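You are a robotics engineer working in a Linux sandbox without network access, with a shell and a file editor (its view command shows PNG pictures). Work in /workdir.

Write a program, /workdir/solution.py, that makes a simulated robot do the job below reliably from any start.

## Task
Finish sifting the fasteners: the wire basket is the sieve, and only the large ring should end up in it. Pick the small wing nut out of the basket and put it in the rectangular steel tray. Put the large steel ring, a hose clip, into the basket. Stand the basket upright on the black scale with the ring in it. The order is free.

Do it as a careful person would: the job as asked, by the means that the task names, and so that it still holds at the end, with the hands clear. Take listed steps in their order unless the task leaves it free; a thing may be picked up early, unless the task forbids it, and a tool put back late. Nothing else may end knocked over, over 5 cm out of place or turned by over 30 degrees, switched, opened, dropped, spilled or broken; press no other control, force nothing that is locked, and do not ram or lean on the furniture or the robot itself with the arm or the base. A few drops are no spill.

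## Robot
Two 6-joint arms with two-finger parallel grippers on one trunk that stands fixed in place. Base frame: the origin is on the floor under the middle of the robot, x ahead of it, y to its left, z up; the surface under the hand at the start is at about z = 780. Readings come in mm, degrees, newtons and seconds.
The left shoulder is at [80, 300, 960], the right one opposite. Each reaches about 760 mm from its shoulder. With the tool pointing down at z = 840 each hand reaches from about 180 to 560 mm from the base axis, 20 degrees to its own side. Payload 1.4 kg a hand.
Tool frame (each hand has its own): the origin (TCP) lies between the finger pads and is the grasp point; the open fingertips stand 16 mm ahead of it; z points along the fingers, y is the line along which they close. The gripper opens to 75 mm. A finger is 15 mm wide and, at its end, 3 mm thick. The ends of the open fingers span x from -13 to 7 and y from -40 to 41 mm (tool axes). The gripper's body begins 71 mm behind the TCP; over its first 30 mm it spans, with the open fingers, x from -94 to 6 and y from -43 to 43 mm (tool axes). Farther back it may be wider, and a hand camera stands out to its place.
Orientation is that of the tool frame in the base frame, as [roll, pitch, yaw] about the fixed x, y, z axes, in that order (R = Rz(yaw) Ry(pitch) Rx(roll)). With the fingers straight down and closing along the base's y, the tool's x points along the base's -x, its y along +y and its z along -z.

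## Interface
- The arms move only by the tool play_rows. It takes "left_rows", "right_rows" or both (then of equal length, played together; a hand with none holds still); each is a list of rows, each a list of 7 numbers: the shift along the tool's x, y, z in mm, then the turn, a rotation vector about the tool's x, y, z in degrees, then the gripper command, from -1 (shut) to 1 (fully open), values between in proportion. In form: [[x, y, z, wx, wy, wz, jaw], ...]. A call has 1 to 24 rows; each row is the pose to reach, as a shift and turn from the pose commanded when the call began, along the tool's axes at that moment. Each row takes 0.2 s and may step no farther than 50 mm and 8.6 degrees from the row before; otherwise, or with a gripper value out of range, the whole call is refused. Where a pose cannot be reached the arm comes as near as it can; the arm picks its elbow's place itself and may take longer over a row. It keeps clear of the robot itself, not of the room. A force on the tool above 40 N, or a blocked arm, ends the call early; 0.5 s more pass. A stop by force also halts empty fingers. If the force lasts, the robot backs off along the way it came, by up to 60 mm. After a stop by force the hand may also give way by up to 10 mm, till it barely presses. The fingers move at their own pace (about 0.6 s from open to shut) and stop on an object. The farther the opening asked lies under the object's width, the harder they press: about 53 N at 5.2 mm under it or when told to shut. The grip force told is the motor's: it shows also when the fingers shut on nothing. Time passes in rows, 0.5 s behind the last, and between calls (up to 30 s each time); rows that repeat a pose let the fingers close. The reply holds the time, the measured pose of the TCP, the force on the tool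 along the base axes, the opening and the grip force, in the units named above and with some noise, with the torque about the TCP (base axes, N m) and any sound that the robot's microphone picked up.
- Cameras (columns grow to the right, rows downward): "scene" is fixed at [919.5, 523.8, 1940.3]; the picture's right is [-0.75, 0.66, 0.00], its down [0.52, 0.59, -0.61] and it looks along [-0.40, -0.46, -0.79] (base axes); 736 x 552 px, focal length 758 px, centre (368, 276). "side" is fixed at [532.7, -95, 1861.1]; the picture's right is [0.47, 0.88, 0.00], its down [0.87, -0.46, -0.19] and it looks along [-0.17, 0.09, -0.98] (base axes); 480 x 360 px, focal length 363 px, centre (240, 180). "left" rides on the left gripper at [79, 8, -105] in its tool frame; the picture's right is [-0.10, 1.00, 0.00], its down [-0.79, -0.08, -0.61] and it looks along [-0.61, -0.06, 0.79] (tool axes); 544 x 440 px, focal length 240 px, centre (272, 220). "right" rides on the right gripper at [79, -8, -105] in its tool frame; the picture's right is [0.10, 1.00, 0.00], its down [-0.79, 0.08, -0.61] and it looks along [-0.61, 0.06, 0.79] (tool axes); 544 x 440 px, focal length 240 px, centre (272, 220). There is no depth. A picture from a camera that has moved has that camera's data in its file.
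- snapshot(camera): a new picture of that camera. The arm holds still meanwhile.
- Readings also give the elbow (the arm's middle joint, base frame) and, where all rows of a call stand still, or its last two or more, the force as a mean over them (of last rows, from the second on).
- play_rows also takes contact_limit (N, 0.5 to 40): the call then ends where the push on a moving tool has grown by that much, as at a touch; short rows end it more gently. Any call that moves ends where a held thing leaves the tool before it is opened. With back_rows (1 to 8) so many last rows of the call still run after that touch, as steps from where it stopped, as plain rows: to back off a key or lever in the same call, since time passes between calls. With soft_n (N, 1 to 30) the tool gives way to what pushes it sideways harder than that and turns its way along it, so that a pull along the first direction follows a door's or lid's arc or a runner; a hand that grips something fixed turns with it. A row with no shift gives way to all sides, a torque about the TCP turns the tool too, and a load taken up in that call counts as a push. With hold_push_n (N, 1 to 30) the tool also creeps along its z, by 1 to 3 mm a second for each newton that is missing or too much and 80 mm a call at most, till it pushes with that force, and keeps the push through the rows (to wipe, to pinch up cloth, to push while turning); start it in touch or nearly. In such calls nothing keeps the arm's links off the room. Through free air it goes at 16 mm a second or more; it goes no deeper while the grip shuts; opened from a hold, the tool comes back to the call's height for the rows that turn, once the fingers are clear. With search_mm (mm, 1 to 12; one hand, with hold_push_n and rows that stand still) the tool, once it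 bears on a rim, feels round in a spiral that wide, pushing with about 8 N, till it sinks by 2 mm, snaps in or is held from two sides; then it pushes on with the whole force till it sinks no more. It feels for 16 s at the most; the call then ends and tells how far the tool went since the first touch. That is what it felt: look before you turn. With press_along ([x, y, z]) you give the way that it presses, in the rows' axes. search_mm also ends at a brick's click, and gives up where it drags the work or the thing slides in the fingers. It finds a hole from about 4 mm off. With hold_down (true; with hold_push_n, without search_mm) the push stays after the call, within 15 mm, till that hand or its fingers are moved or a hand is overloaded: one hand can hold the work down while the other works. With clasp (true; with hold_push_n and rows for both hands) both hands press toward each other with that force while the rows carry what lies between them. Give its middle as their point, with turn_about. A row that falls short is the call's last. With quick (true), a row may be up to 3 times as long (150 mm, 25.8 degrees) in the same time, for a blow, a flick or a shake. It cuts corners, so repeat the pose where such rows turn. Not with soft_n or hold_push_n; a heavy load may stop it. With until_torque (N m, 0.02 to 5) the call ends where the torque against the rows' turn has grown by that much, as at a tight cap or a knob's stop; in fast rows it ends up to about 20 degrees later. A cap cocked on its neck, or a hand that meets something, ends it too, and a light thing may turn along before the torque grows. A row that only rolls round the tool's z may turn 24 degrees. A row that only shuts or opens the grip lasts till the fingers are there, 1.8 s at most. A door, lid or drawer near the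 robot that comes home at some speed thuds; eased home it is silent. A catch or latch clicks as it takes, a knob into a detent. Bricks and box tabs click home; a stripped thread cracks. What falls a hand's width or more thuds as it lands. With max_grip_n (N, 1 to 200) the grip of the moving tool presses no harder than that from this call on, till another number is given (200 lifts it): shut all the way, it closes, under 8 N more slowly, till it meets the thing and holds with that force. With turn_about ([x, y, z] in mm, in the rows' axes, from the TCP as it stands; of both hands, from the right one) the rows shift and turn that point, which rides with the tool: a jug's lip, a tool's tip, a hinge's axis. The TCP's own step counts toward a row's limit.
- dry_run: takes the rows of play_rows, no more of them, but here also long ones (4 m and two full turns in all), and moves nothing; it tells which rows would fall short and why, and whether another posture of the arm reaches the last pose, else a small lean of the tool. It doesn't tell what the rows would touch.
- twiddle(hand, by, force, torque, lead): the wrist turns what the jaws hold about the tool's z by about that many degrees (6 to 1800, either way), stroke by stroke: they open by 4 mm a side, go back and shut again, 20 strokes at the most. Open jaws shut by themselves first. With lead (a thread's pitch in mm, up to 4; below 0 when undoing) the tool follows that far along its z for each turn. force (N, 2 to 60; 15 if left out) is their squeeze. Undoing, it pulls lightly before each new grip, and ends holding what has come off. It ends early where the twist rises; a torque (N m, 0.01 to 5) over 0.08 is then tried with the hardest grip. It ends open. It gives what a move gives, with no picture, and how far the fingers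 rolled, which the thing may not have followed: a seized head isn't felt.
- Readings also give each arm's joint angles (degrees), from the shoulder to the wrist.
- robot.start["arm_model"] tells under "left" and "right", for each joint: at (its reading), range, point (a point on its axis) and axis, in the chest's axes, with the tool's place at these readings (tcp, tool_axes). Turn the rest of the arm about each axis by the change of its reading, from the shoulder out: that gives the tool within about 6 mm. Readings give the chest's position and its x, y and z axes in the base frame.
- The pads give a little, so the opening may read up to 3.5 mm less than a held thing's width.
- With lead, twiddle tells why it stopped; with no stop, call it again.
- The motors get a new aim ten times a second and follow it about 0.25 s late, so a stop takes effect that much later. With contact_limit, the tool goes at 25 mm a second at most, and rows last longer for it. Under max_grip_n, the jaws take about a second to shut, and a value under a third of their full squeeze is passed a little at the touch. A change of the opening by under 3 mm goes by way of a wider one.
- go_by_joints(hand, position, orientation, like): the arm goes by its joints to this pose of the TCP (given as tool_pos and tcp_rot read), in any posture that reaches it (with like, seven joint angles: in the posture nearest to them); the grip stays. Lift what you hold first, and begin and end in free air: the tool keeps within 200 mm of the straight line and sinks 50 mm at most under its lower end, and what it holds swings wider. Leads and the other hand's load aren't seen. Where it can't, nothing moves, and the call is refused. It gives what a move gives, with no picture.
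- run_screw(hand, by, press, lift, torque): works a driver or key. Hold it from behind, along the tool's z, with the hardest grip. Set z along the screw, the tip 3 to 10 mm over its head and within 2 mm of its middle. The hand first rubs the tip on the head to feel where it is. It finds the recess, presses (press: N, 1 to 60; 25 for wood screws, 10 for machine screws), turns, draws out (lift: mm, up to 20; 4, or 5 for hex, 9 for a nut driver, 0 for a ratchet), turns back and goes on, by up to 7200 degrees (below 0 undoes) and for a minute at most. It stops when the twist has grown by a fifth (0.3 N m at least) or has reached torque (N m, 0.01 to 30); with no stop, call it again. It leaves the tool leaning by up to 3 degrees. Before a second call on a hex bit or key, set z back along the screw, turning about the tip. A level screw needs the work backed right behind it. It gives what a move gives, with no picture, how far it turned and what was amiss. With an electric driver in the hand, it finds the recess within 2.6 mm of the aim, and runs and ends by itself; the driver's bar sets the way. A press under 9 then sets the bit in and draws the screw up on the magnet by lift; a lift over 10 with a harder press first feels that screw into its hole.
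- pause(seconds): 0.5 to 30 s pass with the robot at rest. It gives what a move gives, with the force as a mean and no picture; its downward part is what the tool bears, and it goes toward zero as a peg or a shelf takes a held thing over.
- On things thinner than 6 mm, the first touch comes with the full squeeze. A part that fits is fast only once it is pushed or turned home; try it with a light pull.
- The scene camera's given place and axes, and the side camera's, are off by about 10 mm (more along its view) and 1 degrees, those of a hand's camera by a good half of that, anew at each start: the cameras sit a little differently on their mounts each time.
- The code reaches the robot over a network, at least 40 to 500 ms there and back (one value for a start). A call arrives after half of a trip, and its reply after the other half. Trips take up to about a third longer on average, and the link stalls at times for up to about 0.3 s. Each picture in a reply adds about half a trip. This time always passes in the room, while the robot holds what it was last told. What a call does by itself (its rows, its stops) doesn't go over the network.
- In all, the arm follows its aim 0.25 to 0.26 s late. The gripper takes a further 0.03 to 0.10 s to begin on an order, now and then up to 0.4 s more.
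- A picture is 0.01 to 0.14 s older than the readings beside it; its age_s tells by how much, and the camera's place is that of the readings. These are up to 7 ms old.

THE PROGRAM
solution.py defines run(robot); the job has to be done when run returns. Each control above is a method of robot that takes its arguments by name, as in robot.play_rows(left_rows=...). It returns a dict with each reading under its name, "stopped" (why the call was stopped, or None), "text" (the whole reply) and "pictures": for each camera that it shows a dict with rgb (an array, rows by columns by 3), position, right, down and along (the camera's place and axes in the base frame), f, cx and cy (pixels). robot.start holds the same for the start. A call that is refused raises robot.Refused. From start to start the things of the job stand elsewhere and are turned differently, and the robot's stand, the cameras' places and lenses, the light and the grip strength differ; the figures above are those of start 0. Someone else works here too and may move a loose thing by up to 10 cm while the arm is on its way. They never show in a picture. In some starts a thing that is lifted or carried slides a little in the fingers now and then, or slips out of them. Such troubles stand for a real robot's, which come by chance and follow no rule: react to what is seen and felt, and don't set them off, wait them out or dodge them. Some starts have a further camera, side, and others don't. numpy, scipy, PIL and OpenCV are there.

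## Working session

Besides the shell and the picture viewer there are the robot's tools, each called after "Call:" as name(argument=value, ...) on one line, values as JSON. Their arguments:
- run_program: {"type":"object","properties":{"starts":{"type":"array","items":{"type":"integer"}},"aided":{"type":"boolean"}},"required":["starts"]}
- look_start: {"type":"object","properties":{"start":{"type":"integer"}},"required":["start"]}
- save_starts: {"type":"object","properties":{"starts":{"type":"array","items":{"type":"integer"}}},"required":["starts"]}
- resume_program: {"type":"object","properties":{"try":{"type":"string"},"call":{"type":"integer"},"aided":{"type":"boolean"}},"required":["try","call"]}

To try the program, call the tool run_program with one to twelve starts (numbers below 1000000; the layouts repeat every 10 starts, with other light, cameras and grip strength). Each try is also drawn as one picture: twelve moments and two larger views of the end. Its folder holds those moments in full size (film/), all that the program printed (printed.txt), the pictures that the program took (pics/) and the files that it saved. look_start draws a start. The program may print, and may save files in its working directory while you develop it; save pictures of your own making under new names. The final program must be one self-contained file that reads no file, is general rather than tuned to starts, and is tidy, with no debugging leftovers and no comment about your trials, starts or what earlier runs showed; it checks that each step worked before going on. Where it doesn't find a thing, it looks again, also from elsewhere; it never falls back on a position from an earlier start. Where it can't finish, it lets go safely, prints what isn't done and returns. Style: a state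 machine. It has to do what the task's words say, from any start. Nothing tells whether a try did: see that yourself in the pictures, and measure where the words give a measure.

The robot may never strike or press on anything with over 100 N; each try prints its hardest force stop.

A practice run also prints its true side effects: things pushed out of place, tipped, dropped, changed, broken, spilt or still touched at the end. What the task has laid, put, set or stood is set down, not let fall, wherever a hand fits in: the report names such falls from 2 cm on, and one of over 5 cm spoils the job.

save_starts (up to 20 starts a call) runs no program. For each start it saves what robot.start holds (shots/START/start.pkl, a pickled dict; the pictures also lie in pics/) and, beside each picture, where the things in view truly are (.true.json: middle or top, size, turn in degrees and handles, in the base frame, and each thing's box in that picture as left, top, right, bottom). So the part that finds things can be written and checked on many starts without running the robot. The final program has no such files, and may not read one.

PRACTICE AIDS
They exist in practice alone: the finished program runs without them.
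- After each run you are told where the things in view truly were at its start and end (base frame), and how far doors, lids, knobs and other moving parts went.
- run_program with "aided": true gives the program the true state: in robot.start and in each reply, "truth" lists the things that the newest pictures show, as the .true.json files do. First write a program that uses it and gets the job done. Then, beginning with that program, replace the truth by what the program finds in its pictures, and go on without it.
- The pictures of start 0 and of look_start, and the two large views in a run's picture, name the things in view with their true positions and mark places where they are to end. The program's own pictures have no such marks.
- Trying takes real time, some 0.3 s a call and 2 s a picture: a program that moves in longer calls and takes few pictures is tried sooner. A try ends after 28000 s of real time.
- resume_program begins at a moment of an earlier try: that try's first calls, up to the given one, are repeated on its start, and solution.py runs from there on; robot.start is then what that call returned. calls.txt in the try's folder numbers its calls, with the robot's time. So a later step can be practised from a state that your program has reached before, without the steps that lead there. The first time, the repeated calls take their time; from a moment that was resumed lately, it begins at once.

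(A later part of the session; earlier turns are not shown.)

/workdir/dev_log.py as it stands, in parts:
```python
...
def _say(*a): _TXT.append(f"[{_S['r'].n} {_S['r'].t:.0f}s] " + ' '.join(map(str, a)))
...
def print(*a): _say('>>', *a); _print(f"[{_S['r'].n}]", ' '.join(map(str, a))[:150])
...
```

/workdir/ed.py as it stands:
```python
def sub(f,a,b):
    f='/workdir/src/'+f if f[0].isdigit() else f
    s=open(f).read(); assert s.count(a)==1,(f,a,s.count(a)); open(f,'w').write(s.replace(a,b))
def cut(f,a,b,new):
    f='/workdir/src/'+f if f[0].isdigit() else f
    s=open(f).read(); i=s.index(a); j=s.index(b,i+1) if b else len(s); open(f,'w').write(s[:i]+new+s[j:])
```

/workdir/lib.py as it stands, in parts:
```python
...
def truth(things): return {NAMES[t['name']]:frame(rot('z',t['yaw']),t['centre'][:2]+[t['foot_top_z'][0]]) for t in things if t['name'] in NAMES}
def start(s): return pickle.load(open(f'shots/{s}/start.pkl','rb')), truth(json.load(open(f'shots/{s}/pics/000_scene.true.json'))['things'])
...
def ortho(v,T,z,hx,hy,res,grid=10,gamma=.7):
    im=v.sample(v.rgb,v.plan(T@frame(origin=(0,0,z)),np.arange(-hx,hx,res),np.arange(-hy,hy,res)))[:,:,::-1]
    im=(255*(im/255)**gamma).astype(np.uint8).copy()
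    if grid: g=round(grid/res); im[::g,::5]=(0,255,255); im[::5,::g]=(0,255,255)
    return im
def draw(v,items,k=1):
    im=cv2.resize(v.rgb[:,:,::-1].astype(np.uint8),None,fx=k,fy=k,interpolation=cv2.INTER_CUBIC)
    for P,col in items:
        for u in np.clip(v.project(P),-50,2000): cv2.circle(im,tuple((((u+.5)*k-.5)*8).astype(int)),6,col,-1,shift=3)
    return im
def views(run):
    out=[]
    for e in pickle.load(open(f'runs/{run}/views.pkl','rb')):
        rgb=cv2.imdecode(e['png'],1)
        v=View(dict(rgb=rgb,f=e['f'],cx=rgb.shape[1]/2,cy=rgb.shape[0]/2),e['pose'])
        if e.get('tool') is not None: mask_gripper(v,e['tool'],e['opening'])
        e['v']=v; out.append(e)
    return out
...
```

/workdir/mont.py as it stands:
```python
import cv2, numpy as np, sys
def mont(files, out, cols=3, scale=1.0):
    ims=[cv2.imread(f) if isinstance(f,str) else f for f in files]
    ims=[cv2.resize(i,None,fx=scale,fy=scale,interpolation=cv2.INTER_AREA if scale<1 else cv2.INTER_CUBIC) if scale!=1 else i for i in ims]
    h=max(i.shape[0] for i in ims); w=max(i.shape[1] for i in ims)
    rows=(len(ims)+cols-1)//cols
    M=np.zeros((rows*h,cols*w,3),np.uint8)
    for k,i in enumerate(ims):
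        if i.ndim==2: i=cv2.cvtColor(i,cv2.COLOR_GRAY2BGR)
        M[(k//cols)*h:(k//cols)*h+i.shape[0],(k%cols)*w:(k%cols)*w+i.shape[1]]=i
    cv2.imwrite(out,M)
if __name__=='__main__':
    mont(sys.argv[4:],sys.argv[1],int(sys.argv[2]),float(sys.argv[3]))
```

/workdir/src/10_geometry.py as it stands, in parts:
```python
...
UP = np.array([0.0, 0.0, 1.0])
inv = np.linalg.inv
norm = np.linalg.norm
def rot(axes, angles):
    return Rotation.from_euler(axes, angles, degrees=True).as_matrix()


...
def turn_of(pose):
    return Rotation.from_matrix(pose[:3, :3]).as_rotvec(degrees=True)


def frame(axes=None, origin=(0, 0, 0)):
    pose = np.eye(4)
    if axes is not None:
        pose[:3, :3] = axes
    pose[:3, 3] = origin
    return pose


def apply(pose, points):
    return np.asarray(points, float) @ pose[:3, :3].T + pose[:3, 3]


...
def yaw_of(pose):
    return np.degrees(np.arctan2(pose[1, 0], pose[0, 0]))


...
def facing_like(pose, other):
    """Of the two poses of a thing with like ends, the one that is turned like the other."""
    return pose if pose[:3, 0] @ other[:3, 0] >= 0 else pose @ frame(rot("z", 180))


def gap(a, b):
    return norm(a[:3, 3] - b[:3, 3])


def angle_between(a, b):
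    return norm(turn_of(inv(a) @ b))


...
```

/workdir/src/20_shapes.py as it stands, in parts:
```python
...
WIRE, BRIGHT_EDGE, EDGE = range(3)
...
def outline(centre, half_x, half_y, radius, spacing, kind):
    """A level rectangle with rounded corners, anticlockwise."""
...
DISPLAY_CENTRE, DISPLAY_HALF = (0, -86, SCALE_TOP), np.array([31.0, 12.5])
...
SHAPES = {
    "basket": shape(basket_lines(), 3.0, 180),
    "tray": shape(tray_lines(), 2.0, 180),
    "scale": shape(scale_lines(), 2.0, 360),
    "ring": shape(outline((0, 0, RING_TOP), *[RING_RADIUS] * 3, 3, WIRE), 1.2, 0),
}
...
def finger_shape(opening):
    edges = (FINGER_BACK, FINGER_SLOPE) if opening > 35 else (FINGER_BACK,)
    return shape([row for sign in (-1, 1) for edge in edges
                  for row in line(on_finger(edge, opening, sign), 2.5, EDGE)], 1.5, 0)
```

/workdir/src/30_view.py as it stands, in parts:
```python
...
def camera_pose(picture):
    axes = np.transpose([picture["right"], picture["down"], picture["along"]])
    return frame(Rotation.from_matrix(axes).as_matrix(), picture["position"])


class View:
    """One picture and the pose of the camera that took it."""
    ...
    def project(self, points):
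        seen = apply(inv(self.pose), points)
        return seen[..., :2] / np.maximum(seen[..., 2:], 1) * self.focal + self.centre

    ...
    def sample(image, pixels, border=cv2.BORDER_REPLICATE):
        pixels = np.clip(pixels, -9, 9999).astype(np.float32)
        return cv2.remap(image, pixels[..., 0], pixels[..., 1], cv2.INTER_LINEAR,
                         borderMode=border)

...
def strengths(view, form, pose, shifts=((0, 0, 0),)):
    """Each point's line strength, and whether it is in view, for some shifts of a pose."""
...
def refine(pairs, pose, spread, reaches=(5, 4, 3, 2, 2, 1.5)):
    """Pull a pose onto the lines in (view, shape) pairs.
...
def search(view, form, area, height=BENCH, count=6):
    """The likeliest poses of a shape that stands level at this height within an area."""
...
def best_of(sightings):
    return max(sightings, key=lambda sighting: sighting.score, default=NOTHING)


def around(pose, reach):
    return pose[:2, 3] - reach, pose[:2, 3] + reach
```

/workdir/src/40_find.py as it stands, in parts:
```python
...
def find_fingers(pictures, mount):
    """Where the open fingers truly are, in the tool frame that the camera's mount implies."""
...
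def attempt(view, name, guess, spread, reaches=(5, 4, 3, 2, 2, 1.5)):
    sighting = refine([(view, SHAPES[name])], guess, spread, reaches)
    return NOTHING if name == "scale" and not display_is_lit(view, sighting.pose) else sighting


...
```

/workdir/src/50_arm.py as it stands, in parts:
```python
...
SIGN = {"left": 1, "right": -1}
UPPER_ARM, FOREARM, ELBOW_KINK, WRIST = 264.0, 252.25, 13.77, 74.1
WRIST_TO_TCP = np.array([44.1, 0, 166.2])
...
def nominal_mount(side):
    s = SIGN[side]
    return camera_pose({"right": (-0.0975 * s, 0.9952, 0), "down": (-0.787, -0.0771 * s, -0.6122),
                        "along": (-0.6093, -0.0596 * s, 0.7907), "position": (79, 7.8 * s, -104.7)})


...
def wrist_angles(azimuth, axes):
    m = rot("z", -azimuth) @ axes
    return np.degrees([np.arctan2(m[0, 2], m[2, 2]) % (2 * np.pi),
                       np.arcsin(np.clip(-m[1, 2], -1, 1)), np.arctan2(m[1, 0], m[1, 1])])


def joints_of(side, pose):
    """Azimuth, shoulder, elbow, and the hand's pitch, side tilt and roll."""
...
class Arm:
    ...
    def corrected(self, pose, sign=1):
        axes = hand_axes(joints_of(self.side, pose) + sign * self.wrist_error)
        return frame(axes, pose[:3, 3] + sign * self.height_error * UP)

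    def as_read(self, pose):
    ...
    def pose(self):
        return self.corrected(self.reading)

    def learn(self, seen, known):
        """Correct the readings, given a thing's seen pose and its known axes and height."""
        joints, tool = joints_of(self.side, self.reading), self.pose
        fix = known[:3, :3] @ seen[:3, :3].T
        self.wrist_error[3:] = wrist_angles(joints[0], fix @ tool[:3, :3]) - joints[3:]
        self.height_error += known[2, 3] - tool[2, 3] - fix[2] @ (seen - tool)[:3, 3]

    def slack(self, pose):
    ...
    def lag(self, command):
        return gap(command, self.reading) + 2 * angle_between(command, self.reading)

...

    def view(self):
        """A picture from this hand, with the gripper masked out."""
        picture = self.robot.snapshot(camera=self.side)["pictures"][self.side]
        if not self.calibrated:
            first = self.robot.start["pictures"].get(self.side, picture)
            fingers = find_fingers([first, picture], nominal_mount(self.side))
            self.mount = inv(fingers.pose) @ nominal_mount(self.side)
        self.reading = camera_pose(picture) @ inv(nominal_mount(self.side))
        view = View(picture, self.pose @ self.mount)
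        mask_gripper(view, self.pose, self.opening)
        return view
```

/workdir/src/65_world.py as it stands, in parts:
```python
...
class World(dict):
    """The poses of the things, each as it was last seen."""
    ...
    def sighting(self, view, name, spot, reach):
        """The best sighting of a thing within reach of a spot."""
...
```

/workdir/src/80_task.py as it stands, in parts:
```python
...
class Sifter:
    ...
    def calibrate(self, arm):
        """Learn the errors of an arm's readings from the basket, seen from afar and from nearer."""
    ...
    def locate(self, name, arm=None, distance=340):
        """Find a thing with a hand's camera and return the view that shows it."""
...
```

```bash
cd /workdir && cat src/80_task.py dev_log.py lib.py sv.py ed.py
```

```text
# ---------------------------------------------------------------- the state machine

MAX_TRIES = 7
SWEEP = [np.array([x, y, BENCH]) for x in (300, 420, 540) for y in (-380, -190, 0, 190, 380)]


class Sifter:
    """Each state is a method that returns the next state."""

    def __init__(self, robot):
        self.robot = robot
        self.arms = {side: Arm(robot, side) for side in SIGN}
        self.arm = self.arms["right"]
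        self.world = World()
        self.jobs = [NutJob(), RingJob(), BasketJob()]
        self.rota = itertools.cycle(self.jobs)
        self.job = None
        self.tries = Counter()
        self.confirmed, self.abandoned = set(), set()
        self.plan = self.taken = self.held = None

    def run(self):
        state = self.survey
        while state:
            try:
                state = state()
            except (Setback, self.robot.Refused) as setback:
                print(f"{state.__name__}: {setback}")
                self.tries[self.job] += 1
                state = self.recover if sum(self.tries.values()) < 6 * MAX_TRIES else None
        for job in self.jobs:
            print("done:" if job in self.confirmed else "NOT done:", job.aim)

    # ---- looking

    def fixed_pictures(self):
        return [self.robot.snapshot(camera=camera)["pictures"][camera]
                for camera in ("scene", "side") if camera in self.robot.start["pictures"]]

    def use(self, arm):
        """Bring this arm into play; the other keeps out of its way."""
        for other in self.arms.values():
            if other is not arm:
                other.park()
        self.arm = arm
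        if not arm.calibrated:
            self.calibrate(arm)

    def calibrate(self, arm):
        """Learn the errors of an arm's readings from the basket, seen from afar and from nearer."""
        known = self.world.get("basket")
        for distance in (330, 250):
            view = self.locate("basket", arm, distance)
            seen = self.world["basket"]
            if known is None or gap(known, seen) > 60 or angle_between(known, seen) > 12:
                known = raised(levelled(seen), BENCH - seen[2, 3])
            elif tilt_of(known) < 2.5 and abs(known[2, 3] - BENCH) < 8:
                known = raised(levelled(known), BENCH - known[2, 3])
            arm.learn(seen, known)
            self.world.move("basket", arm.pose @ arm.mount @ inv(view.pose) @ seen)
        arm.calibrated = True

    def likely_spots(self, name):
        """Where to look for a thing: its last place, what the fixed cameras suggest, all over."""
        last = self.world.get(name, self.world.get("basket", frame(origin=SWEEP[7])))[:3, 3]
        if name in self.world:
            yield from (last, last)
        if name == "nut":
            yield from [self.world[holder][:3, 3] for holder in ("basket", "tray")] * 2
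        else:
            yield from (pose[:3, 3] for pose in self.world.guesses(self.fixed_pictures(), name))
        yield from sorted(SWEEP, key=lambda spot: norm(spot - last))[:9]

    def locate(self, name, arm=None, distance=340):
        """Find a thing with a hand's camera and return the view that shows it."""
        distance = {"nut": 220, "ring": 250}.get(name, distance)
        for spot, swing in zip(self.likely_spots(name), itertools.cycle((0, 60, -30))):
            if arm is None:
                across = spot[1] * SIGN[self.arm.side] < -110
                self.use(self.arms["left" if spot[1] > 0 else "right"] if across else self.arm)
            pose = viewpoint(self.arm, spot + 15 * UP, distance, -swing * SIGN[self.arm.side])
            if pose is None:
                continue
            if self.arm.lag(self.arm.as_read(pose)) > 25:
                self.arm.travel(pose)
            view = self.arm.view()
            if name in ("nut", "ring"):
                self.refresh(view, spot, name)
            if self.world.update_from(view, name, spot, 100 if name == "nut" else 130):
                return view
        raise Setback(f"the {name} is nowhere to be seen")

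    def refresh(self, view, spot, but):
        """Update the large things that lie near a spot."""
        for name, half, _ in SURFACES:
            if name != but and self.world.over(name, half + 80, frame(origin=spot)):
                self.world.update_from(view, name)

    def aim(self, name, plan_from, hover):
        """Hover over a planned pose till a fresh look at the thing there agrees with the plan."""
        arm = self.arm
        for looks in range(4):
            self.plan = plan_from()
            if self.plan.pose is None:
                raise Setback(f"the hand cannot get at the {name}")
            above = raised(self.plan.pose, hover)
            if looks and gap(above, arm.pose) < 18 and angle_between(above, arm.pose) < 15 * (looks + 1):
                return
            if self.held is None:
                arm.jaw = self.plan.opening
                arm.travel(above)
            else:
                arm.rise_to(above[2, 3])
                arm.glide(above)
            if not self.sees(name) and name not in ("nut", "ring"):
                raise Setback(f"the {name} is not where it was")
        raise Setback(f"the looks at the {name} do not agree")

    def sees(self, name):
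        view = self.arm.view()
        if self.held is not None and self.job.thing == "basket":
            self.world.move("basket", self.arm.pose @ self.held)
        self.refresh(view, self.world[name][:3, 3], name)
        return self.world.update_from(view, name, reach=30 if name == "nut" else 130)

    def has_moved(self, name, leeway):
        was = self.world[name]
        return self.sees(name) and norm((self.world[name] - was)[:2, 3]) > leeway

    def holding(self):
        return self.job.widths[0] < self.arm.opening < self.job.widths[1]

    # ---- states

    def survey(self):
        pictures = [self.robot.start["pictures"]["scene"]]
        for name in SHAPES:
            for pose in self.world.guesses(pictures, name)[:1]:
                self.world[name] = pose
        return self.next_job

    def next_job(self):
        if len(self.confirmed | self.abandoned) == len(self.jobs):
            return self.withdraw
        self.job = next(job for job in self.rota if job not in self.confirmed | self.abandoned)
        return self.inspect

    def inspect(self):
        """See how the job stands; it counts as done only if one picture shows it so."""
        job = self.job
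        view = self.locate(job.thing)
        both_seen = self.world.update_from(view, job.target)
        if both_seen and job.done(self.world):
            self.confirmed.add(job)
            return self.next_job
        if self.tries[job] >= MAX_TRIES:
            self.abandoned.add(job)
            return self.next_job
        if not both_seen:
            self.locate(job.target)
        return self.approach

    def approach(self):
        job = self.job
        self.use(min(self.arms.values(),
                     key=lambda arm: job.grip(arm, self.world).cost + 5 * (arm is not self.arm)))
        self.aim(job.thing, lambda: job.grip(self.arm, self.world), job.hover)
        return self.grasp

    def grasp(self):
        job, arm = self.job, self.arm
        self.confirmed.clear()
        arm.lower(raised(self.plan.pose, 0.55 * job.hover), 6)
        if self.has_moved(job.thing, 8):
            raise Setback(f"the {job.thing} has moved")
        if arm.lower(self.plan.pose) > 6:
            raise Setback("the fingers met something on their way down")
        arm.set_jaw(0)
        if not self.holding():
            raise Setback(f"the fingers missed the {job.thing}")
        self.taken = arm.pose
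        self.held = inv(self.taken) @ self.world[job.thing]
        return self.lift

    def lift(self):
        job, arm, world = self.job, self.arm, self.world
        stood = world["basket"]
        arm.rise_to(self.taken[2, 3] + job.first_lift, 4)
        if job.thing == "basket":
            if self.sees("basket"):
                self.held = inv(arm.pose) @ world["basket"]
        elif world.floor_under(world[job.thing])[0] == "basket":
            if not self.sees("basket") or tilt_of(inv(stood) @ world["basket"]) > 4:
                raise Setback(f"the {job.thing} is caught in the basket")
        return self.carry

    def carry(self):
        job = self.job
        self.aim(job.target, lambda: job.place(self.arm, self.world, self.taken, self.held),
                 job.carry_hover)
        if not self.holding():
            raise Setback(f"the {job.thing} has slipped")
        return self.set_down

    def set_down(self):
        job = self.job
        self.tries[job] += 1
        for height, within in ((0.55 * job.carry_hover, 6), (-4, 1)):
            left = self.arm.lower(raised(self.plan.pose, height), within)
            if self.has_moved(job.target, job.leeway) and self.tries[job] < MAX_TRIES:
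                return self.carry
        if left > 22:
            raise Setback(f"the {job.thing} met something on its way down")
        self.let_go()
        return self.inspect

    def let_go(self):
        arm = self.arm
        if self.held is not None:
            pose = arm.pose @ self.held
            self.world.move(self.job.thing, pose if self.holding() else raised(pose, BENCH - pose[2, 3]))
            self.held = None
        if arm.jaw == 0:
            arm.set_jaw(max(self.job.release, arm.opening + 10))
        arm.rise_to(BENCH + 105)
        arm.jaw = FULLY_OPEN

    def recover(self):
        """Put back what is still held, get clear, and start the job afresh."""
        job, arm = self.job, self.arm
        if self.held is not None and self.holding() and self.taken is not None:
            taken, self.taken = self.taken, None
            if norm((arm.pose - taken)[:2, 3]) > 20:
                above = raised(taken, max(job.first_lift, job.carry_hover))
                arm.rise_to(above[2, 3])
                arm.glide(above)
            arm.lower(raised(taken, -4))
        self.let_go()
        if self.tries[job] > MAX_TRIES:
            self.abandoned.add(job)
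            return self.next_job
        return self.inspect

    def withdraw(self):
        for arm in self.arms.values():
            arm.park()


def run(robot):
    Sifter(robot).run()


# ---- development logging
import pickle as _pk, time as _time
np.set_printoptions(suppress=True, linewidth=170, precision=1)
_LOG = []; _TXT = []; _S = {}
_N = {'wire basket':'basket','drain tray':'tray','parts scale':'scale','hose clip':'ring','wing nut':'nut'}
def _say(*a): _TXT.append(f"[{_S['r'].n} {_S['r'].t:.0f}s] " + ' '.join(map(str, a)))
_print = print
def print(*a): _say('>>', *a); _print(f"[{_S['r'].n}]", ' '.join(map(str, a))[:150])
class _Spy:
    def __init__(s, robot): s.r = robot; s.start = robot.start; s.Refused = robot.Refused; s.truth = {}; s.n = 0; s.t = 0; s.keep(robot.start)
    def keep(s, reply):
        for t in reply.get('truth') or []:
            o = s.truth.get(t['name'])
            if o and t['name'] in _N and norm(np.subtract(o['centre'], t['centre'])) > 2.5 and not (_S['m'].held is not None and _N[t['name']] in (_S['m'].job.thing, 'ring' * (_S['m'].job.thing == 'basket')) and not reply['stopped']): _say('   truth', _N[t['name']], t['centre'], t['yaw'], t.get('tilt'))
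            s.truth[t['name']] = t
        s.t = reply.get('time_s', s.t)
    def __getattr__(s, name):
        def call(**k):
            reply = getattr(s.r, name)(**k); s.n += 1; s.keep(reply)
            if reply['stopped']: _say('STOP', reply['stopped'][:300])
            for l in reply['text'].splitlines():
                if 'sound' in l or 'short' in l: _say('   text', l[:200])
            return reply
        return call
def _wrap(cls, name, after, before=None):
    old = getattr(cls, name)
    @functools.wraps(old)
    def new(self, *a, **k):
        if before: before(self, *a, **k)
        r = old(self, *a, **k)
        if after: after(self, r, *a, **k)
        return r
    setattr(cls, name, new)
def _v(self, v):
    _say(f'view#{len(_LOG)}', self.side, self.pose[:3, 3], 'open', self.opening)
    _LOG.append(dict(n=self.robot.n, side=self.side, png=cv2.imencode('.png', v.rgb.astype(np.uint8))[1], pose=v.pose, f=v.focal, tool=self.pose, opening=self.opening, truth=dict(self.robot.truth), tag=_S.get('tag'), world=dict(_S['m'].world), seen=[], calibrated=self.calibrated))
_wrap(Arm, 'view', _v)
def _s(self, r, view, name, spot, reach):
    _LOG[-1]['seen'].append((name, r.pose, r.score, spot, reach))
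    t = {_N.get(k): v for k, v in _S['r'].truth.items()}.get(name)
    if r.pose is None: return _say('   see', name, 'nothing')
    _say('   see', name, f'{r.score:.2f}', r.pose[:3, 3], f'yaw {yaw_of(r.pose):.0f} tilt {tilt_of(r.pose):.1f}', *(['err', r.pose[:2, 3] - t['centre'][:2], 'tyaw', t['yaw']] if t else []))
_wrap(World, 'sighting', _s)
_wrap(World, 'guesses', lambda self, r, p, name: _say('guesses', name, [q[:2, 3].round() for q in r]))
_wrap(Arm, 'play', lambda self, r, *g: _S.setdefault('steps', []).append(f'{self.pose[2, 3] - BENCH:.1f}/{self.upward_force:.1f}'))
_wrap(Arm, 'glide', lambda self, r, g, *a: _say('glide err', (self.pose - g)[:3, 3], *_S.pop('steps', [])), lambda *a: _S.pop('steps', 0))
_wrap(Arm, 'lower', lambda self, r, g, *a: _say('lower left', round(r, 1), 'xy', (self.pose - g)[:2, 3], f'ang {angle_between(self.pose, g):.1f} lean {180 - tilt_of(g):.0f} yaw {yaw_of(g) % 360 - 180:.0f}', *_S.pop('steps', [])), lambda *a: _S.pop('steps', 0))
_wrap(Arm, 'set_jaw', lambda self, r, o: _say('jaw', o, '->', self.opening))
_wrap(Arm, 'learn', lambda self, r, *a: _say('learn', self.side, self.wrist_error[3:], round(self.height_error, 1)))
for _n in ('survey next_job inspect approach grasp lift carry set_down recover withdraw').split():
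    _wrap(Sifter, _n, None, lambda self, _n=_n: (_S.update(tag=_n + ':' + str(self.job and self.job.thing)), _say('==', _S['tag'], *([f'cost {self.plan.cost:.0f}'] if _n in ('grasp', 'set_down') else []))))
MAX_TRIES = 4
def run(robot):
    _S['r'] = robot = _Spy(robot); t0 = _time.process_time()
    try: _S['m'] = Sifter(robot); _S['m'].run()
    finally:
        _print(f'calls {robot.n} views {len(_LOG)} t {robot.t:.0f} cpu {_time.process_time() - t0:.0f}')
        _pk.dump(_LOG, open('views.pkl', 'wb')); open('log.txt', 'w').write('\n'.join(_TXT) + '\n')
import glob, pickle, json, time, sys
for _f in sorted(glob.glob('/workdir/src/[0-8]*.py')): exec(compile(open(_f).read(),_f,'exec'))
from mont import mont
np.set_printoptions(suppress=True,linewidth=170)
NAMES={'wire basket':'basket','drain tray':'tray','parts scale':'scale','hose clip':'ring','wing nut':'nut'}
def truth(things): return {NAMES[t['name']]:frame(rot('z',t['yaw']),t['centre'][:2]+[t['foot_top_z'][0]]) for t in things if t['name'] in NAMES}
def start(s): return pickle.load(open(f'shots/{s}/start.pkl','rb')), truth(json.load(open(f'shots/{s}/pics/000_scene.true.json'))['things'])
def snaps(run):
    out=[];last={}
    for k,c,tag,r in pickle.load(open(f'runs/{run}/log.pkl','rb')):
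        if k=='move': last=r
        else: out.append((c,tag,{**last,**r}))
    return out
def ortho(v,T,z,hx,hy,res,grid=10,gamma=.7):
    im=v.sample(v.rgb,v.plan(T@frame(origin=(0,0,z)),np.arange(-hx,hx,res),np.arange(-hy,hy,res)))[:,:,::-1]
    im=(255*(im/255)**gamma).astype(np.uint8).copy()
    if grid: g=round(grid/res); im[::g,::5]=(0,255,255); im[::5,::g]=(0,255,255)
    return im
def draw(v,items,k=1):
    im=cv2.resize(v.rgb[:,:,::-1].astype(np.uint8),None,fx=k,fy=k,interpolation=cv2.INTER_CUBIC)
    for P,col in items:
        for u in np.clip(v.project(P),-50,2000): cv2.circle(im,tuple((((u+.5)*k-.5)*8).astype(int)),6,col,-1,shift=3)
    return im
def views(run):
    out=[]
    for e in pickle.load(open(f'runs/{run}/views.pkl','rb')):
        rgb=cv2.imdecode(e['png'],1)
        v=View(dict(rgb=rgb,f=e['f'],cx=rgb.shape[1]/2,cy=rgb.shape[0]/2),e['pose'])
        if e.get('tool') is not None: mask_gripper(v,e['tool'],e['opening'])
        e['v']=v; out.append(e)
    return out
def crop(v,p,half=45,k=3):
    u=v.project(np.array(p,float)); 
    im=cv2.getRectSubPix(v.rgb[:,:,::-1].astype(np.uint8),(2*half,2*half),tuple(map(float,np.clip(u,0,540))))
    return cv2.resize(im,None,fx=k,fy=k,interpolation=cv2.INTER_CUBIC)
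from lib import *
# sv.py run idx...   draws the views with their sightings
V=views(sys.argv[1]); ims=[]
for i in map(int,sys.argv[2:]):
    e=V[i]; it=[]
    for name,p,sc,*_ in e['seen']:
        if p is None: continue
        P=np.vstack([HUB[::2],*WINGS]) if name=='nut' else SHAPES[name].points
        if name=='ring': P=np.vstack([P[::2],[(r,0,10) for r in(32,35,38)]])
        it.append((apply(p,P),(0,255,0) if sc>=FOUND[name] else (0,0,255)))
    e['v'].rgb=255*(e['v'].rgb/255)**.8
    im=draw(e['v'],it)[:340]; cv2.putText(im,f"{i} {e['tag']}",(2,332),0,.5,(0,255,255)); ims.append(im)
import os
if os.path.exists('view/a.png'): os.remove('view/a.png')
mont(ims,'view/a.png',min(3,len(ims)))
def sub(f,a,b):
    f='/workdir/src/'+f if f[0].isdigit() else f
    s=open(f).read(); assert s.count(a)==1,(f,a,s.count(a)); open(f,'w').write(s.replace(a,b))
def cut(f,a,b,new):
    f='/workdir/src/'+f if f[0].isdigit() else f
    s=open(f).read(); i=s.index(a); j=s.index(b,i+1) if b else len(s); open(f,'w').write(s[:i]+new+s[j:])
```

```bash
cd /workdir && cat > t18.py <<'E'
from lib import *
V=views('011_start11'); S,T=start(11)
ims=[]
for i in (4,5):
    e=V[i]; pic=dict(S['pictures']['left'],rgb=e['v'].rgb)
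    r=find_fingers([S['pictures']['left'],pic],nominal_mount('left'))
    print(r.score,r.pose[:3,3].round(1),turn_of(r.pose).round(1))
    ims.append(draw(View(pic,nominal_mount('left')),[(apply(r.pose,finger_shape(75).points),(0,255,0))]))
ims.append(draw(View(S['pictures']['left'],nominal_mount('left')),[(apply(r.pose,finger_shape(75).points),(0,255,0))]))
mont(ims,'view/a.png',3)
E
python t18.py
```

```text
0.8179144695102329 [-9.9 -0.  -7.2] [-0.3  0.3 -0.3]
0.844766411931834 [-9.9  0.  -7.2] [-0.3  0.3 -0.2]
```

View /workdir/view/a.png

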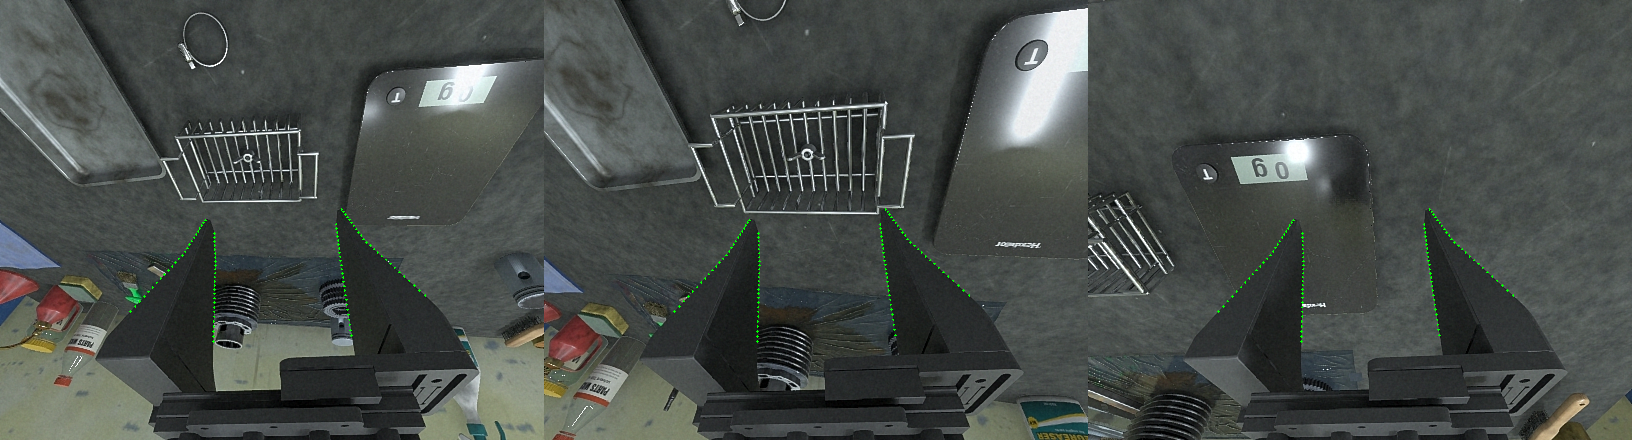

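```bash
cd /workdir && cat > t18.py <<'E'
from lib import *
V=views('011_start11')
ims=[]
for i in (4,5,6):
    e=V[i]; v=e['v']; p=e['seen'][0][1]
    im=draw(v,[(apply(p,SHAPES['basket'].points),(0,255,0))],2)
    u=(v.project(p[:3,3])*2).astype(int)
    ims.append(im[max(0,u[1]-170):u[1]+170,u[0]-270:u[0]+270])
    print(i,joints_of('left',e['tool']).round(1), e['tool'][:3,3].round(1))
    for hop in [frame()]+[frame(rot('x',a)) for a in(-3,3)]+[frame(rot('y',a)) for a in(-3,3)]:
        r=attempt(v,'basket',p@hop,(8,8,8,4,4,4)); print('   ',round(r.score,3),r.pose[:3,3].round(1),r.pose[:3,2].round(3))
mont(ims,'view/a.png',3)
E
python t18.py; sed -n 1,18p runs/011_start11/calls.txt | cut -c1-200
```

```text
4 [-35.5  23.6  72.7 162.4  -0.2 -34. ] [382.7  40.4 994.9]
    0.798 [468.9 -32.3 802.4] [-0.113  0.067  0.991]
    0.797 [468.9 -32.3 802.4] [-0.113  0.066  0.991]
    0.797 [468.9 -32.3 802.4] [-0.113  0.066  0.991]
    0.797 [468.9 -32.3 802.4] [-0.113  0.066  0.991]
    0.799 [468.9 -32.3 802.4] [-0.113  0.066  0.991]
5 [-31.3  65.9  13.8 173.1   7.3 -31.6] [455.6   8.3 934.8]
    0.81 [465.7 -24.2 793.1] [-0.042  0.024  0.999]
    0.809 [465.8 -24.2 793.1] [-0.043  0.024  0.999]
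    0.809 [465.7 -24.2 793.1] [-0.042  0.024  0.999]
    0.809 [465.8 -24.2 793.1] [-0.042  0.024  0.999]
    0.81 [465.8 -24.2 793.1] [-0.042  0.024  0.999]
6 [-28.   68.8  13.8 174.8   9.4 -48.4] [481.4   8.1 918.6]
    0.883 [448.8 -13.2 771.7] [ 0.043 -0.021  0.999]
    0.883 [448.8 -13.3 771.7] [ 0.043 -0.02   0.999]
    0.883 [448.8 -13.2 771.7] [ 0.043 -0.02   0.999]
    0.883 [448.8 -13.2 771.7] [ 0.043 -0.021  0.999]
    0.883 [448.8 -13.2 771.7] [ 0.043 -0.021  0.999]
1 4.1 s play_rows
2 7.0 s play_rows
3 7.3 s snapshot
4 9.7 s play_rows
5 10.0 s snapshot
6 12.0 s play_rows
7 12.3 s snapshot
8 18.6 s play_rows
9 18.9 s snapshot
10 51.2 s play_rows
11 54.7 s play_rows
12 55.0 s snapshot
13 58.0 s play_rows
14 58.3 s snapshot
15 75.3 s play_rows
16 75.6 s snapshot
17 80.5 s play_rows
18 82.5 s play_rows
```

View /workdir/view/a.png

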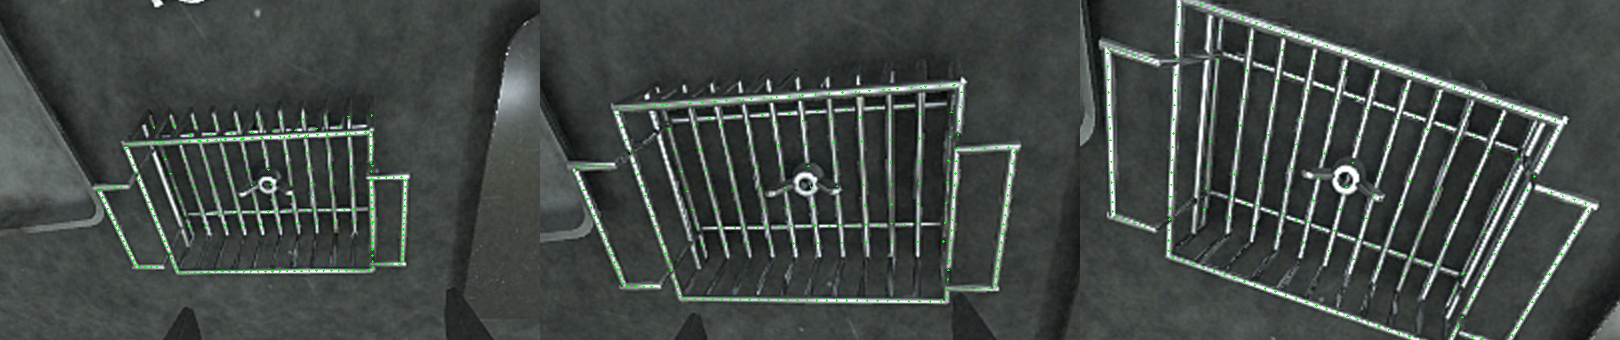

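```bash
cd /workdir && cat > t19.py <<'E'
from lib import *
import re
for run in sorted(glob.glob('runs/011_start*')):
    run=run[5:]; V=views(run); we={'left':np.zeros(4),'right':np.zeros(4)}; at={}
    for l in open(f'runs/{run}/log.txt'):
        m=re.search(r'learn (\w+) \[(.*)\] (\S+)',l)
        if m: we[m[1]]=np.array([*map(float,m[2].split()),float(m[3])])
        m=re.search(r'view#(\d+) (\w+)',l)
        if m: at[int(m[1])]=we[m[2]].copy()
    out={'left':[],'right':[]}
    for i,e in enumerate(V[:26]):
        b=[s for s in e['seen'] if s[0]=='basket' and s[2]>.6]
        t=e['truth']['wire basket']
        if not b or e['tag'] in('lift:basket','carry:basket','set_down:basket'): continue
        seen=b[0][1]; side=e['side']; tool=e['tool']
        known=facing_like(frame(rot('z',t['yaw']),(0,0,t['foot_top_z'][0])),seen)
        j=joints_of(side,tool); fix=known[:3,:3]@seen[:3,:3].T
        d=wrist_angles(j[0],fix@tool[:3,:3])-j[3:]
        h=known[2,3]-tool[2,3]-fix[2]@(seen-tool)[:3,3]
        out[side].append(f"{j[3]+d[0]:.0f}:{d[0]+at[i][0]:.1f}/{h+at[i][3]:.0f}")
    for s in out:
        if out[s]: print(run[4:],s[0],' '.join(out[s]))
E
python t19.py
```

```text
start10 l 162:-1.3/2 163:-1.0/1 166:-1.0/-0 164:-1.3/-0
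start10 r 169:0.8/-0 174:1.1/-0 173:1.1/-0 175:0.8/0 172:1.0/0 174:1.0/-1 167:1.5/-3 181:1.4/-0 172:1.3/-2 173:1.3/-1 172:1.3/-0 171:1.3/0 175:1.1/-1 169:1.2/-0
start11 l 170:7.5/-9 176:10.3/-22 172:7.7/-12 170:8.0/-13 171:8.1/-14 171:8.6/-16 183:7.6/-5 167:7.8/-14 167:7.7/-14 182:7.7/-6 167:7.7/-15 167:7.8/-14 182:7.7/-6 168:7.8/-13 168:7.7/-14 179:7.4/-5 168:7.7/-14 167:7.8/-14 179:7.5/-6
start11 r 162:-0.2/-0 167:0.0/-1 168:0.0/-1
start13 l 165:2.5/-1 168:2.7/-1 172:2.9/-2 169:2.7/-2 169:2.7/-3 168:2.7/-2 169:2.9/-2 164:2.7/-2 169:2.8/-2 168:3.0/-2
start13 r 160:1.5/-4 162:1.5/-6 163:1.7/-6 160:2.1/-6 161:2.2/-7 178:1.1/-3
start16 l 164:-3.4/3 168:-3.1/2 167:-3.2/3 166:-3.1/4
start16 r 166:3.5/-1 173:3.8/-1 169:4.0/-2 176:3.8/-0 173:4.0/-0 173:3.9/0 183:3.3/2 171:3.6/0 172:4.0/0 171:4.0/-0 171:4.2/0 174:4.0/-1 169:4.1/-0
start17 l 162:-0.4/-0 168:0.1/-5 166:0.1/-2 166:0.1/-2
start17 r 162:-1.0/3 168:-1.0/2 168:-0.8/2 175:-0.6/1 174:-0.7/1 175:-0.6/0 171:-0.7/1 171:-0.8/2 171:-0.8/1 171:-0.9/2 169:-0.9/2 163:-1.0/2
start5 l 169:1.7/-1 173:2.0/-3 171:1.7/-2 171:1.4/-2 171:1.4/-1 174:2.1/-4 168:2.0/-3 165:2.0/-2 165:2.0/-2
start5 r 167:-0.2/1 173:0.1/1 172:0.2/0 172:-0.0/0 173:0.2/0 174:0.3/-1
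start6 l 164:-3.6/4 169:-3.4/2 167:-3.5/2 166:-3.7/2
start6 r 166:3.2/-4 168:3.5/-4 173:3.4/-3 175:3.6/-3 173:3.6/-3 173:3.5/-3 182:2.7/-0 171:3.2/-2 171:3.1/-3 181:3.1/-1 170:3.2/-3 169:3.3/-3 172:3.6/-3 172:3.6/-3 171:3.7/-3 169:3.5/-4 169:3.5/-4
start7 l 162:-0.4/0 168:0.1/-5 166:0.2/-1 165:-0.1/-1
start7 r 168:-0.9/3 169:-0.8/2 173:-0.9/2 175:-0.7/1 172:-0.7/1 174:-0.6/1 163:-0.9/3 171:-0.6/1 171:-0.7/2 171:-0.7/2 169:-0.8/2 163:-1.1/2
start8 l 160:2.0/-2 163:2.2/-2 168:2.5/-5 167:2.4/-5
start8 r 162:-1.5/4 163:-1.4/4 163:-1.3/4 171:-1.7/2 170:-1.7/2 171:-1.5/1 179:-1.8/1 165:-1.9/2 165:-1.3/2 165:-1.1/2 165:-1.3/2 164:-1.3/3 163:-1.6/4
start9 l 157:-0.9/2 169:0.2/3 167:-0.8/-0 164:-0.8/-1
start9 r 160:-3.6/8 163:-3.5/6 163:-3.4/6 169:-3.3/5 169:-3.3/5 170:-3.1/5 175:-3.6/3 159:-3.8/7 160:-3.6/7 160:-3.5/7 159:-3.6/7 164:-3.5/6 163:-3.7/6
```

```bash
cd /workdir && cp -r src bak/src_011 && cat > e1.py <<'E'
from ed import *
sub('50_arm.py','''        return frame(axes, pose[:3, 3] + sign * self.height_error * UP)
''','''        swing = (axes[2] - pose[2, :3]) @ (WRIST_TO_TCP + (0, 0, WRIST))
        return frame(axes, pose[:3, 3] + (swing + sign * self.height_error) * UP)
''')
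sub('50_arm.py','''        self.height_error += known[2, 3] - tool[2, 3] - fix[2] @ (seen - tool)[:3, 3]
''','''        self.height_error += known[2, 3] - self.pose[2, 3] - fix[2] @ (seen - tool)[:3, 3]
''')
cut('50_arm.py','    def view(self):','        view = View(picture, self.pose','''    def view(self):
        """A picture from this hand once it is at rest, with the gripper masked out."""
        for _ in range(4):
            picture = self.robot.snapshot(camera=self.side)["pictures"][self.side]
            before, self.reading = self.reading, camera_pose(picture) @ inv(nominal_mount(self.side))
            if self.lag(before) < 2:
                break
        if not self.calibrated:
            first = self.robot.start["pictures"].get(self.side, picture)
            fingers = find_fingers([first, picture], nominal_mount(self.side))
            self.mount = inv(fingers.pose) @ nominal_mount(self.side)
''')
cut('80_task.py','    def calibrate(self, arm):','            view = self.locate("basket", arm','''    def calibrate(self, arm):
        """Learn the errors of an arm's readings from the basket, till two looks in a row agree."""
        known = self.world.get("basket")
        for looks, distance in enumerate((330, 260, 300, 260, 300)):
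''')
sub('80_task.py','''inv(view.pose) @ seen)
''','''inv(view.pose) @ seen)
            if looks and angle_between(seen, known) < 1.2:
                break
''')
sub('dev_log.py',"""            if reply['stopped']: _say('STOP'""","""            if name == 'snapshot' and k['camera'] in SIGN:
                a = _S['m'].arms[k['camera']]; _S['drift'] = _S.get('drift', '') + f" {a.lag(camera_pose(reply['pictures'][a.side]) @ inv(nominal_mount(a.side))):.1f}"
            if reply['stopped']: _say('STOP'""")
sub('dev_log.py',"'open', self.opening)","'open', self.opening, 'drift', _S.pop('drift', ''))")
E
python e1.py
cat > t20.py <<'E'
from lib import *
# false scores: scale on the tray's place, tray on the scale's
for run in sorted(glob.glob('runs/01[01]_start*')):
    run=run[5:]; V=views(run); o={'scale':[],'tray':[]}; c=[]
    for e in V[:30]:
        T=truth(e['truth'].values())
        for name,p,sc,*_ in e['seen']:
            if name=='scale' and e['tag'] in('carry:basket','set_down:basket'): c.append(round(float(sc),2))
            if name in o and sc>.55 and len(o[name])<2:
                other='tray' if name=='scale' else 'scale'
                r=World().sighting(e['v'],other,p[:3,3],130); o[name].append(round(float(r.score),2))
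    print(run,'tray on scale',o['scale'],'scale on tray',o['tray'],'carry',c)
E
python t20.py
```

```text
010_start0 tray on scale [0.27, 0.48] scale on tray [0.53, 0.41] carry [0.63, 0.66, 0.67]
010_start1 tray on scale [0.26, 0.44] scale on tray [0.35, 0.41] carry [0.63, 0.58, 0.63]
010_start2 tray on scale [0.26, 0.49] scale on tray [0.55, 0.11] carry [0.65, 0.67, 0.66]
010_start3 tray on scale [0.19] scale on tray [0.56, 0.54] carry []
010_start4 tray on scale [0.24, 0.2] scale on tray [0.51, 0.21] carry [0.69, 0.64, 0.62]
010_start5 tray on scale [0.17, 0.2] scale on tray [0.49, 0.0] carry []
011_start10 tray on scale [0.27, 0.28] scale on tray [0.53, 0.42] carry [0.63, 0.63, 0.62]
011_start11 tray on scale [0.67] scale on tray [0.56, 0.57] carry []
011_start13 tray on scale [0.27, 0.49] scale on tray [0.55, 0.44] carry [0.67, 0.69, 0.69]
011_start16 tray on scale [0.24, 0.43] scale on tray [0.47, 0.0] carry [0.65, 0.65, 0.65]
011_start17 tray on scale [0.31, 0.29] scale on tray [0.49, 0.5] carry [0.69, 0.63, 0.56]
011_start5 tray on scale [0.47, 0.46] scale on tray [0.5, 0.22] carry [0.65, 0.66, 0.63]
011_start6 tray on scale [0.27, 0.56] scale on tray [0.49, 0.0] carry [0.61, 0.7, 0.68]
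011_start7 tray on scale [0.3, 0.25] scale on tray [0.51, 0.54] carry [0.5, 0.55, 0.46]
011_start8 tray on scale [0.29, 0.47] scale on tray [0.53, 0.45] carry [0.66, 0.63, 0.66]
011_start9 tray on scale [0.27, 0.49] scale on tray [0.59, 0.24] carry [0.61, 0.6, 0.63]
```

```bash
cd /workdir && cat > t21.py <<'E'
from lib import *
cases=[]
for run in sorted(glob.glob('runs/01[01]_start*')):
    run=run[5:]; V=views(run); n=Counter()
    for i,e in enumerate(V[:40]):
        T=truth(e['truth'].values())
        for name in ('scale','tray'):
            if name not in T: continue
            v=e['v']; sh=strengths(v,SHAPES[name],T[name])[1].mean()
            if sh<.6 or n[name,e['tag']]>=1 or norm((v.pose-T[name])[:2,3])>260: continue
            n[name,e['tag']]+=1
            r={m:World().sighting(v,m,T[name][:3,3],130) for m in('scale','tray')}
            cases.append((run,i,name,T[name],{m:(s.pose,s.score) for m,s in r.items()},e['tag']))
pickle.dump(cases,open('stcases.pkl','wb')); print(len(cases))
E
time python t21.py
cat > t22.py <<'E'
from lib import *
C=pickle.load(open('stcases.pkl','rb')); VV={}
ims={'scale':[],'tray':[]}
for run,i,name,T,r,tag in C:
    if run not in VV: VV[run]=views(run)
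    v=VV[run][i]['v']; p,s=r['scale']
    if s>.38:
        im=ortho(v,p,18,100,125,1.6,0,.9); cv2.putText(im,f'{s:.2f}',(2,12),0,.4,(0,255,255)); ims[name].append(im)
print({k:len(x) for k,x in ims.items()})
a=ims['scale']; b=ims['tray']
mont([a[k] for k in np.linspace(0,len(a)-1,30).astype(int)]+[b[k] for k in np.linspace(0,len(b)-1,10).astype(int)],'view/a.png',10)
E
python t22.py
```

```text
126
{'scale': 64, 'tray': 34}
real	1m3.591s
user	1m0.982s
sys	0m0.861s
```

View /workdir/view/a.png

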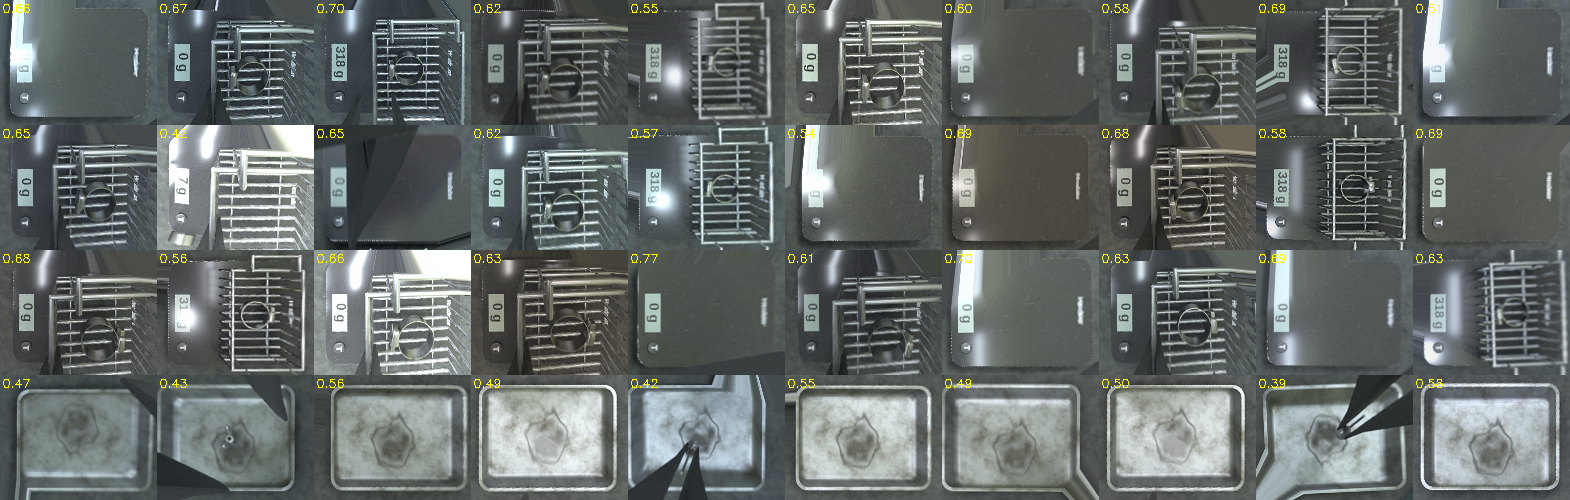

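```bash
cd /workdir && cat > t23.py <<'E'
from lib import *
C=pickle.load(open('stcases.pkl','rb')); VV={}
def m(view,scale):
    edge=np.array(outline((0,0,0),*DISPLAY_HALF,0,3,EDGE))
    inward=np.cross(UP,edge[:,3:6])
    a,b=(view.sample(view.log,view.project(apply(scale,edge[:,:3]+DISPLAY_CENTRE+k*inward))[None]) for k in(2.5,-3))
    return np.percentile(a-b,[25,35,50])
o={'scale':[],'tray':[]}
for run,i,name,T,r,tag in C:
    if run not in VV: VV[run]=views(run)
    v=VV[run][i]['v']; p,s=r['scale']
    if s>.25: o[name].append(m(v,p))
    if name=='scale' and (s<.45 or gap(p,T)>25): print(run,i,tag,s)
    if name=='tray' and (r['tray'][1]<.6 or gap(r['tray'][0],T)>25): print('tray',run,i,tag,r['tray'][1])
for k in o: print(k,np.percentile(o[k],[0,3,10,50,90,97,100],axis=0).T.round(2))
o=[]
for s in range(40):
    S,T=start(s)
    for c in('scene','side'):
        if c in S['pictures']:
            v=View(S['pictures'][c]); row=[]
            for name in('scale','tray'):
                b=best_of(refine([(v,SHAPES['scale'])],g,(10,10,8,1,1,5)) for g in search(v,SHAPES['scale'],around(T[name],50),count=3))
                row+=[b.score,*m(v,b.pose)]
            o.append(row)
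print(np.percentile(o,[0,3,10,50,90,97,100],axis=0).T.round(2))
E
time python t23.py
```

```text
tray 010_start1 6 carry:nut 0.5736509302583421
010_start1 20 approach:basket 0.0
010_start2 18 approach:basket 0.0
tray 010_start4 2 inspect:nut 0.5656712286993828
010_start4 10 inspect:ring 0.0
tray 010_start5 2 inspect:nut 0.5270549692806901
010_start5 10 inspect:ring 0.0
010_start5 13 approach:ring 0.18153618506600472
010_start5 27 inspect:basket 0.0
010_start5 33 carry:basket 0.42166860657760324
tray 011_start11 3 inspect:nut 0.5787368627858235
011_start11 4 approach:nut 0.4325812760900835
tray 011_start11 16 inspect:ring 0.4656966730997254
tray 011_start11 31 carry:basket 0.5711868856988477
011_start13 12 approach:ring 0.4251224214014846
011_start16 22 approach:basket 0.0
011_start16 32 inspect:ring 0.0
011_start17 19 approach:basket 0.0
011_start5 11 inspect:ring 0.0
011_start5 20 inspect:basket 0.0
011_start6 22 approach:basket 0.0
011_start7 20 approach:basket 0.0
011_start7 28 inspect:basket 0.0
tray 011_start8 7 carry:nut 0.5115442055994236
tray 011_start8 8 set_down:nut 0.5088035548730879
tray 011_start9 7 carry:nut 0.520232996319035
tray 011_start9 8 set_down:nut 0.5051383992079207
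scale [[-0.14 -0.04  0.02  0.76  0.9   0.92  0.93]
 [-0.03  0.    0.15  0.81  0.93  0.95  0.96]
 [ 0.09  0.16  0.44  0.87  0.96  0.97  0.98]]
tray [[-0.05 -0.04 -0.02 -0.    0.02  0.04  0.06]
 [-0.04 -0.01 -0.01  0.02  0.05  0.07  0.07]
 [-0.01  0.02  0.02  0.07  0.09  0.14  0.14]]
[[ 0.33  0.46  0.54  0.68  0.74  0.76  0.79]
 [-0.03 -0.    0.2   0.93  1.07  1.1   1.19]
 [-0.    0.01  0.3   0.96  1.08  1.14  1.24]
 [ 0.02  0.08  0.54  0.99  1.11  1.19  1.3 ]
 [ 0.38  0.43  0.48  0.58  0.65  0.66  0.67]
 [-0.1  -0.06 -0.04 -0.01  0.03  0.04  0.05]
 [-0.08 -0.03 -0.02  0.02  0.05  0.06  0.2 ]
 [-0.03 -0.    0.01  0.06  0.09  0.1   0.26]]
real	0m22.524s
user	0m19.810s
sys	0m2.498s
```

```bash
cd /workdir && cat > t24.py <<'E'
from lib import *
import lib
lib.display_is_lit=lambda *a: True
def m(view,scale):
    edge=np.array(outline((0,0,0),*DISPLAY_HALF,0,3,EDGE))
    inward=np.cross(UP,edge[:,3:6])
    a,b=(view.sample(view.log,view.project(apply(scale,edge[:,:3]+DISPLAY_CENTRE+k*inward))[None]) for k in(2.5,-3))
    return np.median(a-b)
C=pickle.load(open('stcases.pkl','rb')); VV={}; ims=[]
for run,i,name,T,r,tag in C:
    if name!='scale' or r['scale'][1]>.45: continue
    if run not in VV: VV[run]=views(run)
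    v=VV[run][i]['v']
    p,s=World().sighting(v,'scale',T[:3,3],130)
    print(run,i,tag,round(s,2),(p-T)[:2,3].round(),round(yaw_of(inv(T)@p)),round(float(m(v,p)),2))
    im=draw(v,[(apply(p,SHAPES['scale'].points),(0,255,0))])[:340]; ims.append(cv2.resize(im,None,fx=.7,fy=.7,interpolation=cv2.INTER_AREA))
mont(ims[:12],'view/a.png',4)
E
time python t24.py
```

```text
010_start1 20 approach:basket 0.42 [ 26. -27.] 0 0.47
010_start2 18 approach:basket 0.38 [ -9. -69.] 90 0.88
010_start4 10 inspect:ring 0.41 [  5. -55.] 91 0.87
010_start5 10 inspect:ring 0.39 [-19. -74.] 94 0.67
010_start5 13 approach:ring 0.42 [10.  3.] -1 0.16
010_start5 27 inspect:basket 0.37 [ 27. -57.] 90 0.74
010_start5 33 carry:basket 0.42 [4. 7.] 2 0.56
011_start11 4 approach:nut 0.43 [ 27. -29.] 0 0.32
011_start13 12 approach:ring 0.43 [ 17. -64.] 89 0.99
011_start16 22 approach:basket 0.5 [-17.   7.] -2 0.34
011_start16 32 inspect:ring 0.41 [19. 45.] 90 0.06
011_start17 19 approach:basket 0.41 [-13. -65.] 92 0.87
011_start5 11 inspect:ring 0.41 [-18. -73.] 94 0.7
011_start5 20 inspect:basket 0.46 [-1. -2.] -1 0.01
011_start6 22 approach:basket 0.4 [-10. -48.] 90 1.12
011_start7 20 approach:basket 0.39 [-10. -68.] 91 0.93
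011_start7 28 inspect:basket 0.51 [1. 5.] 1 0.44
real	0m9.655s
user	0m7.514s
sys	0m1.807s
```

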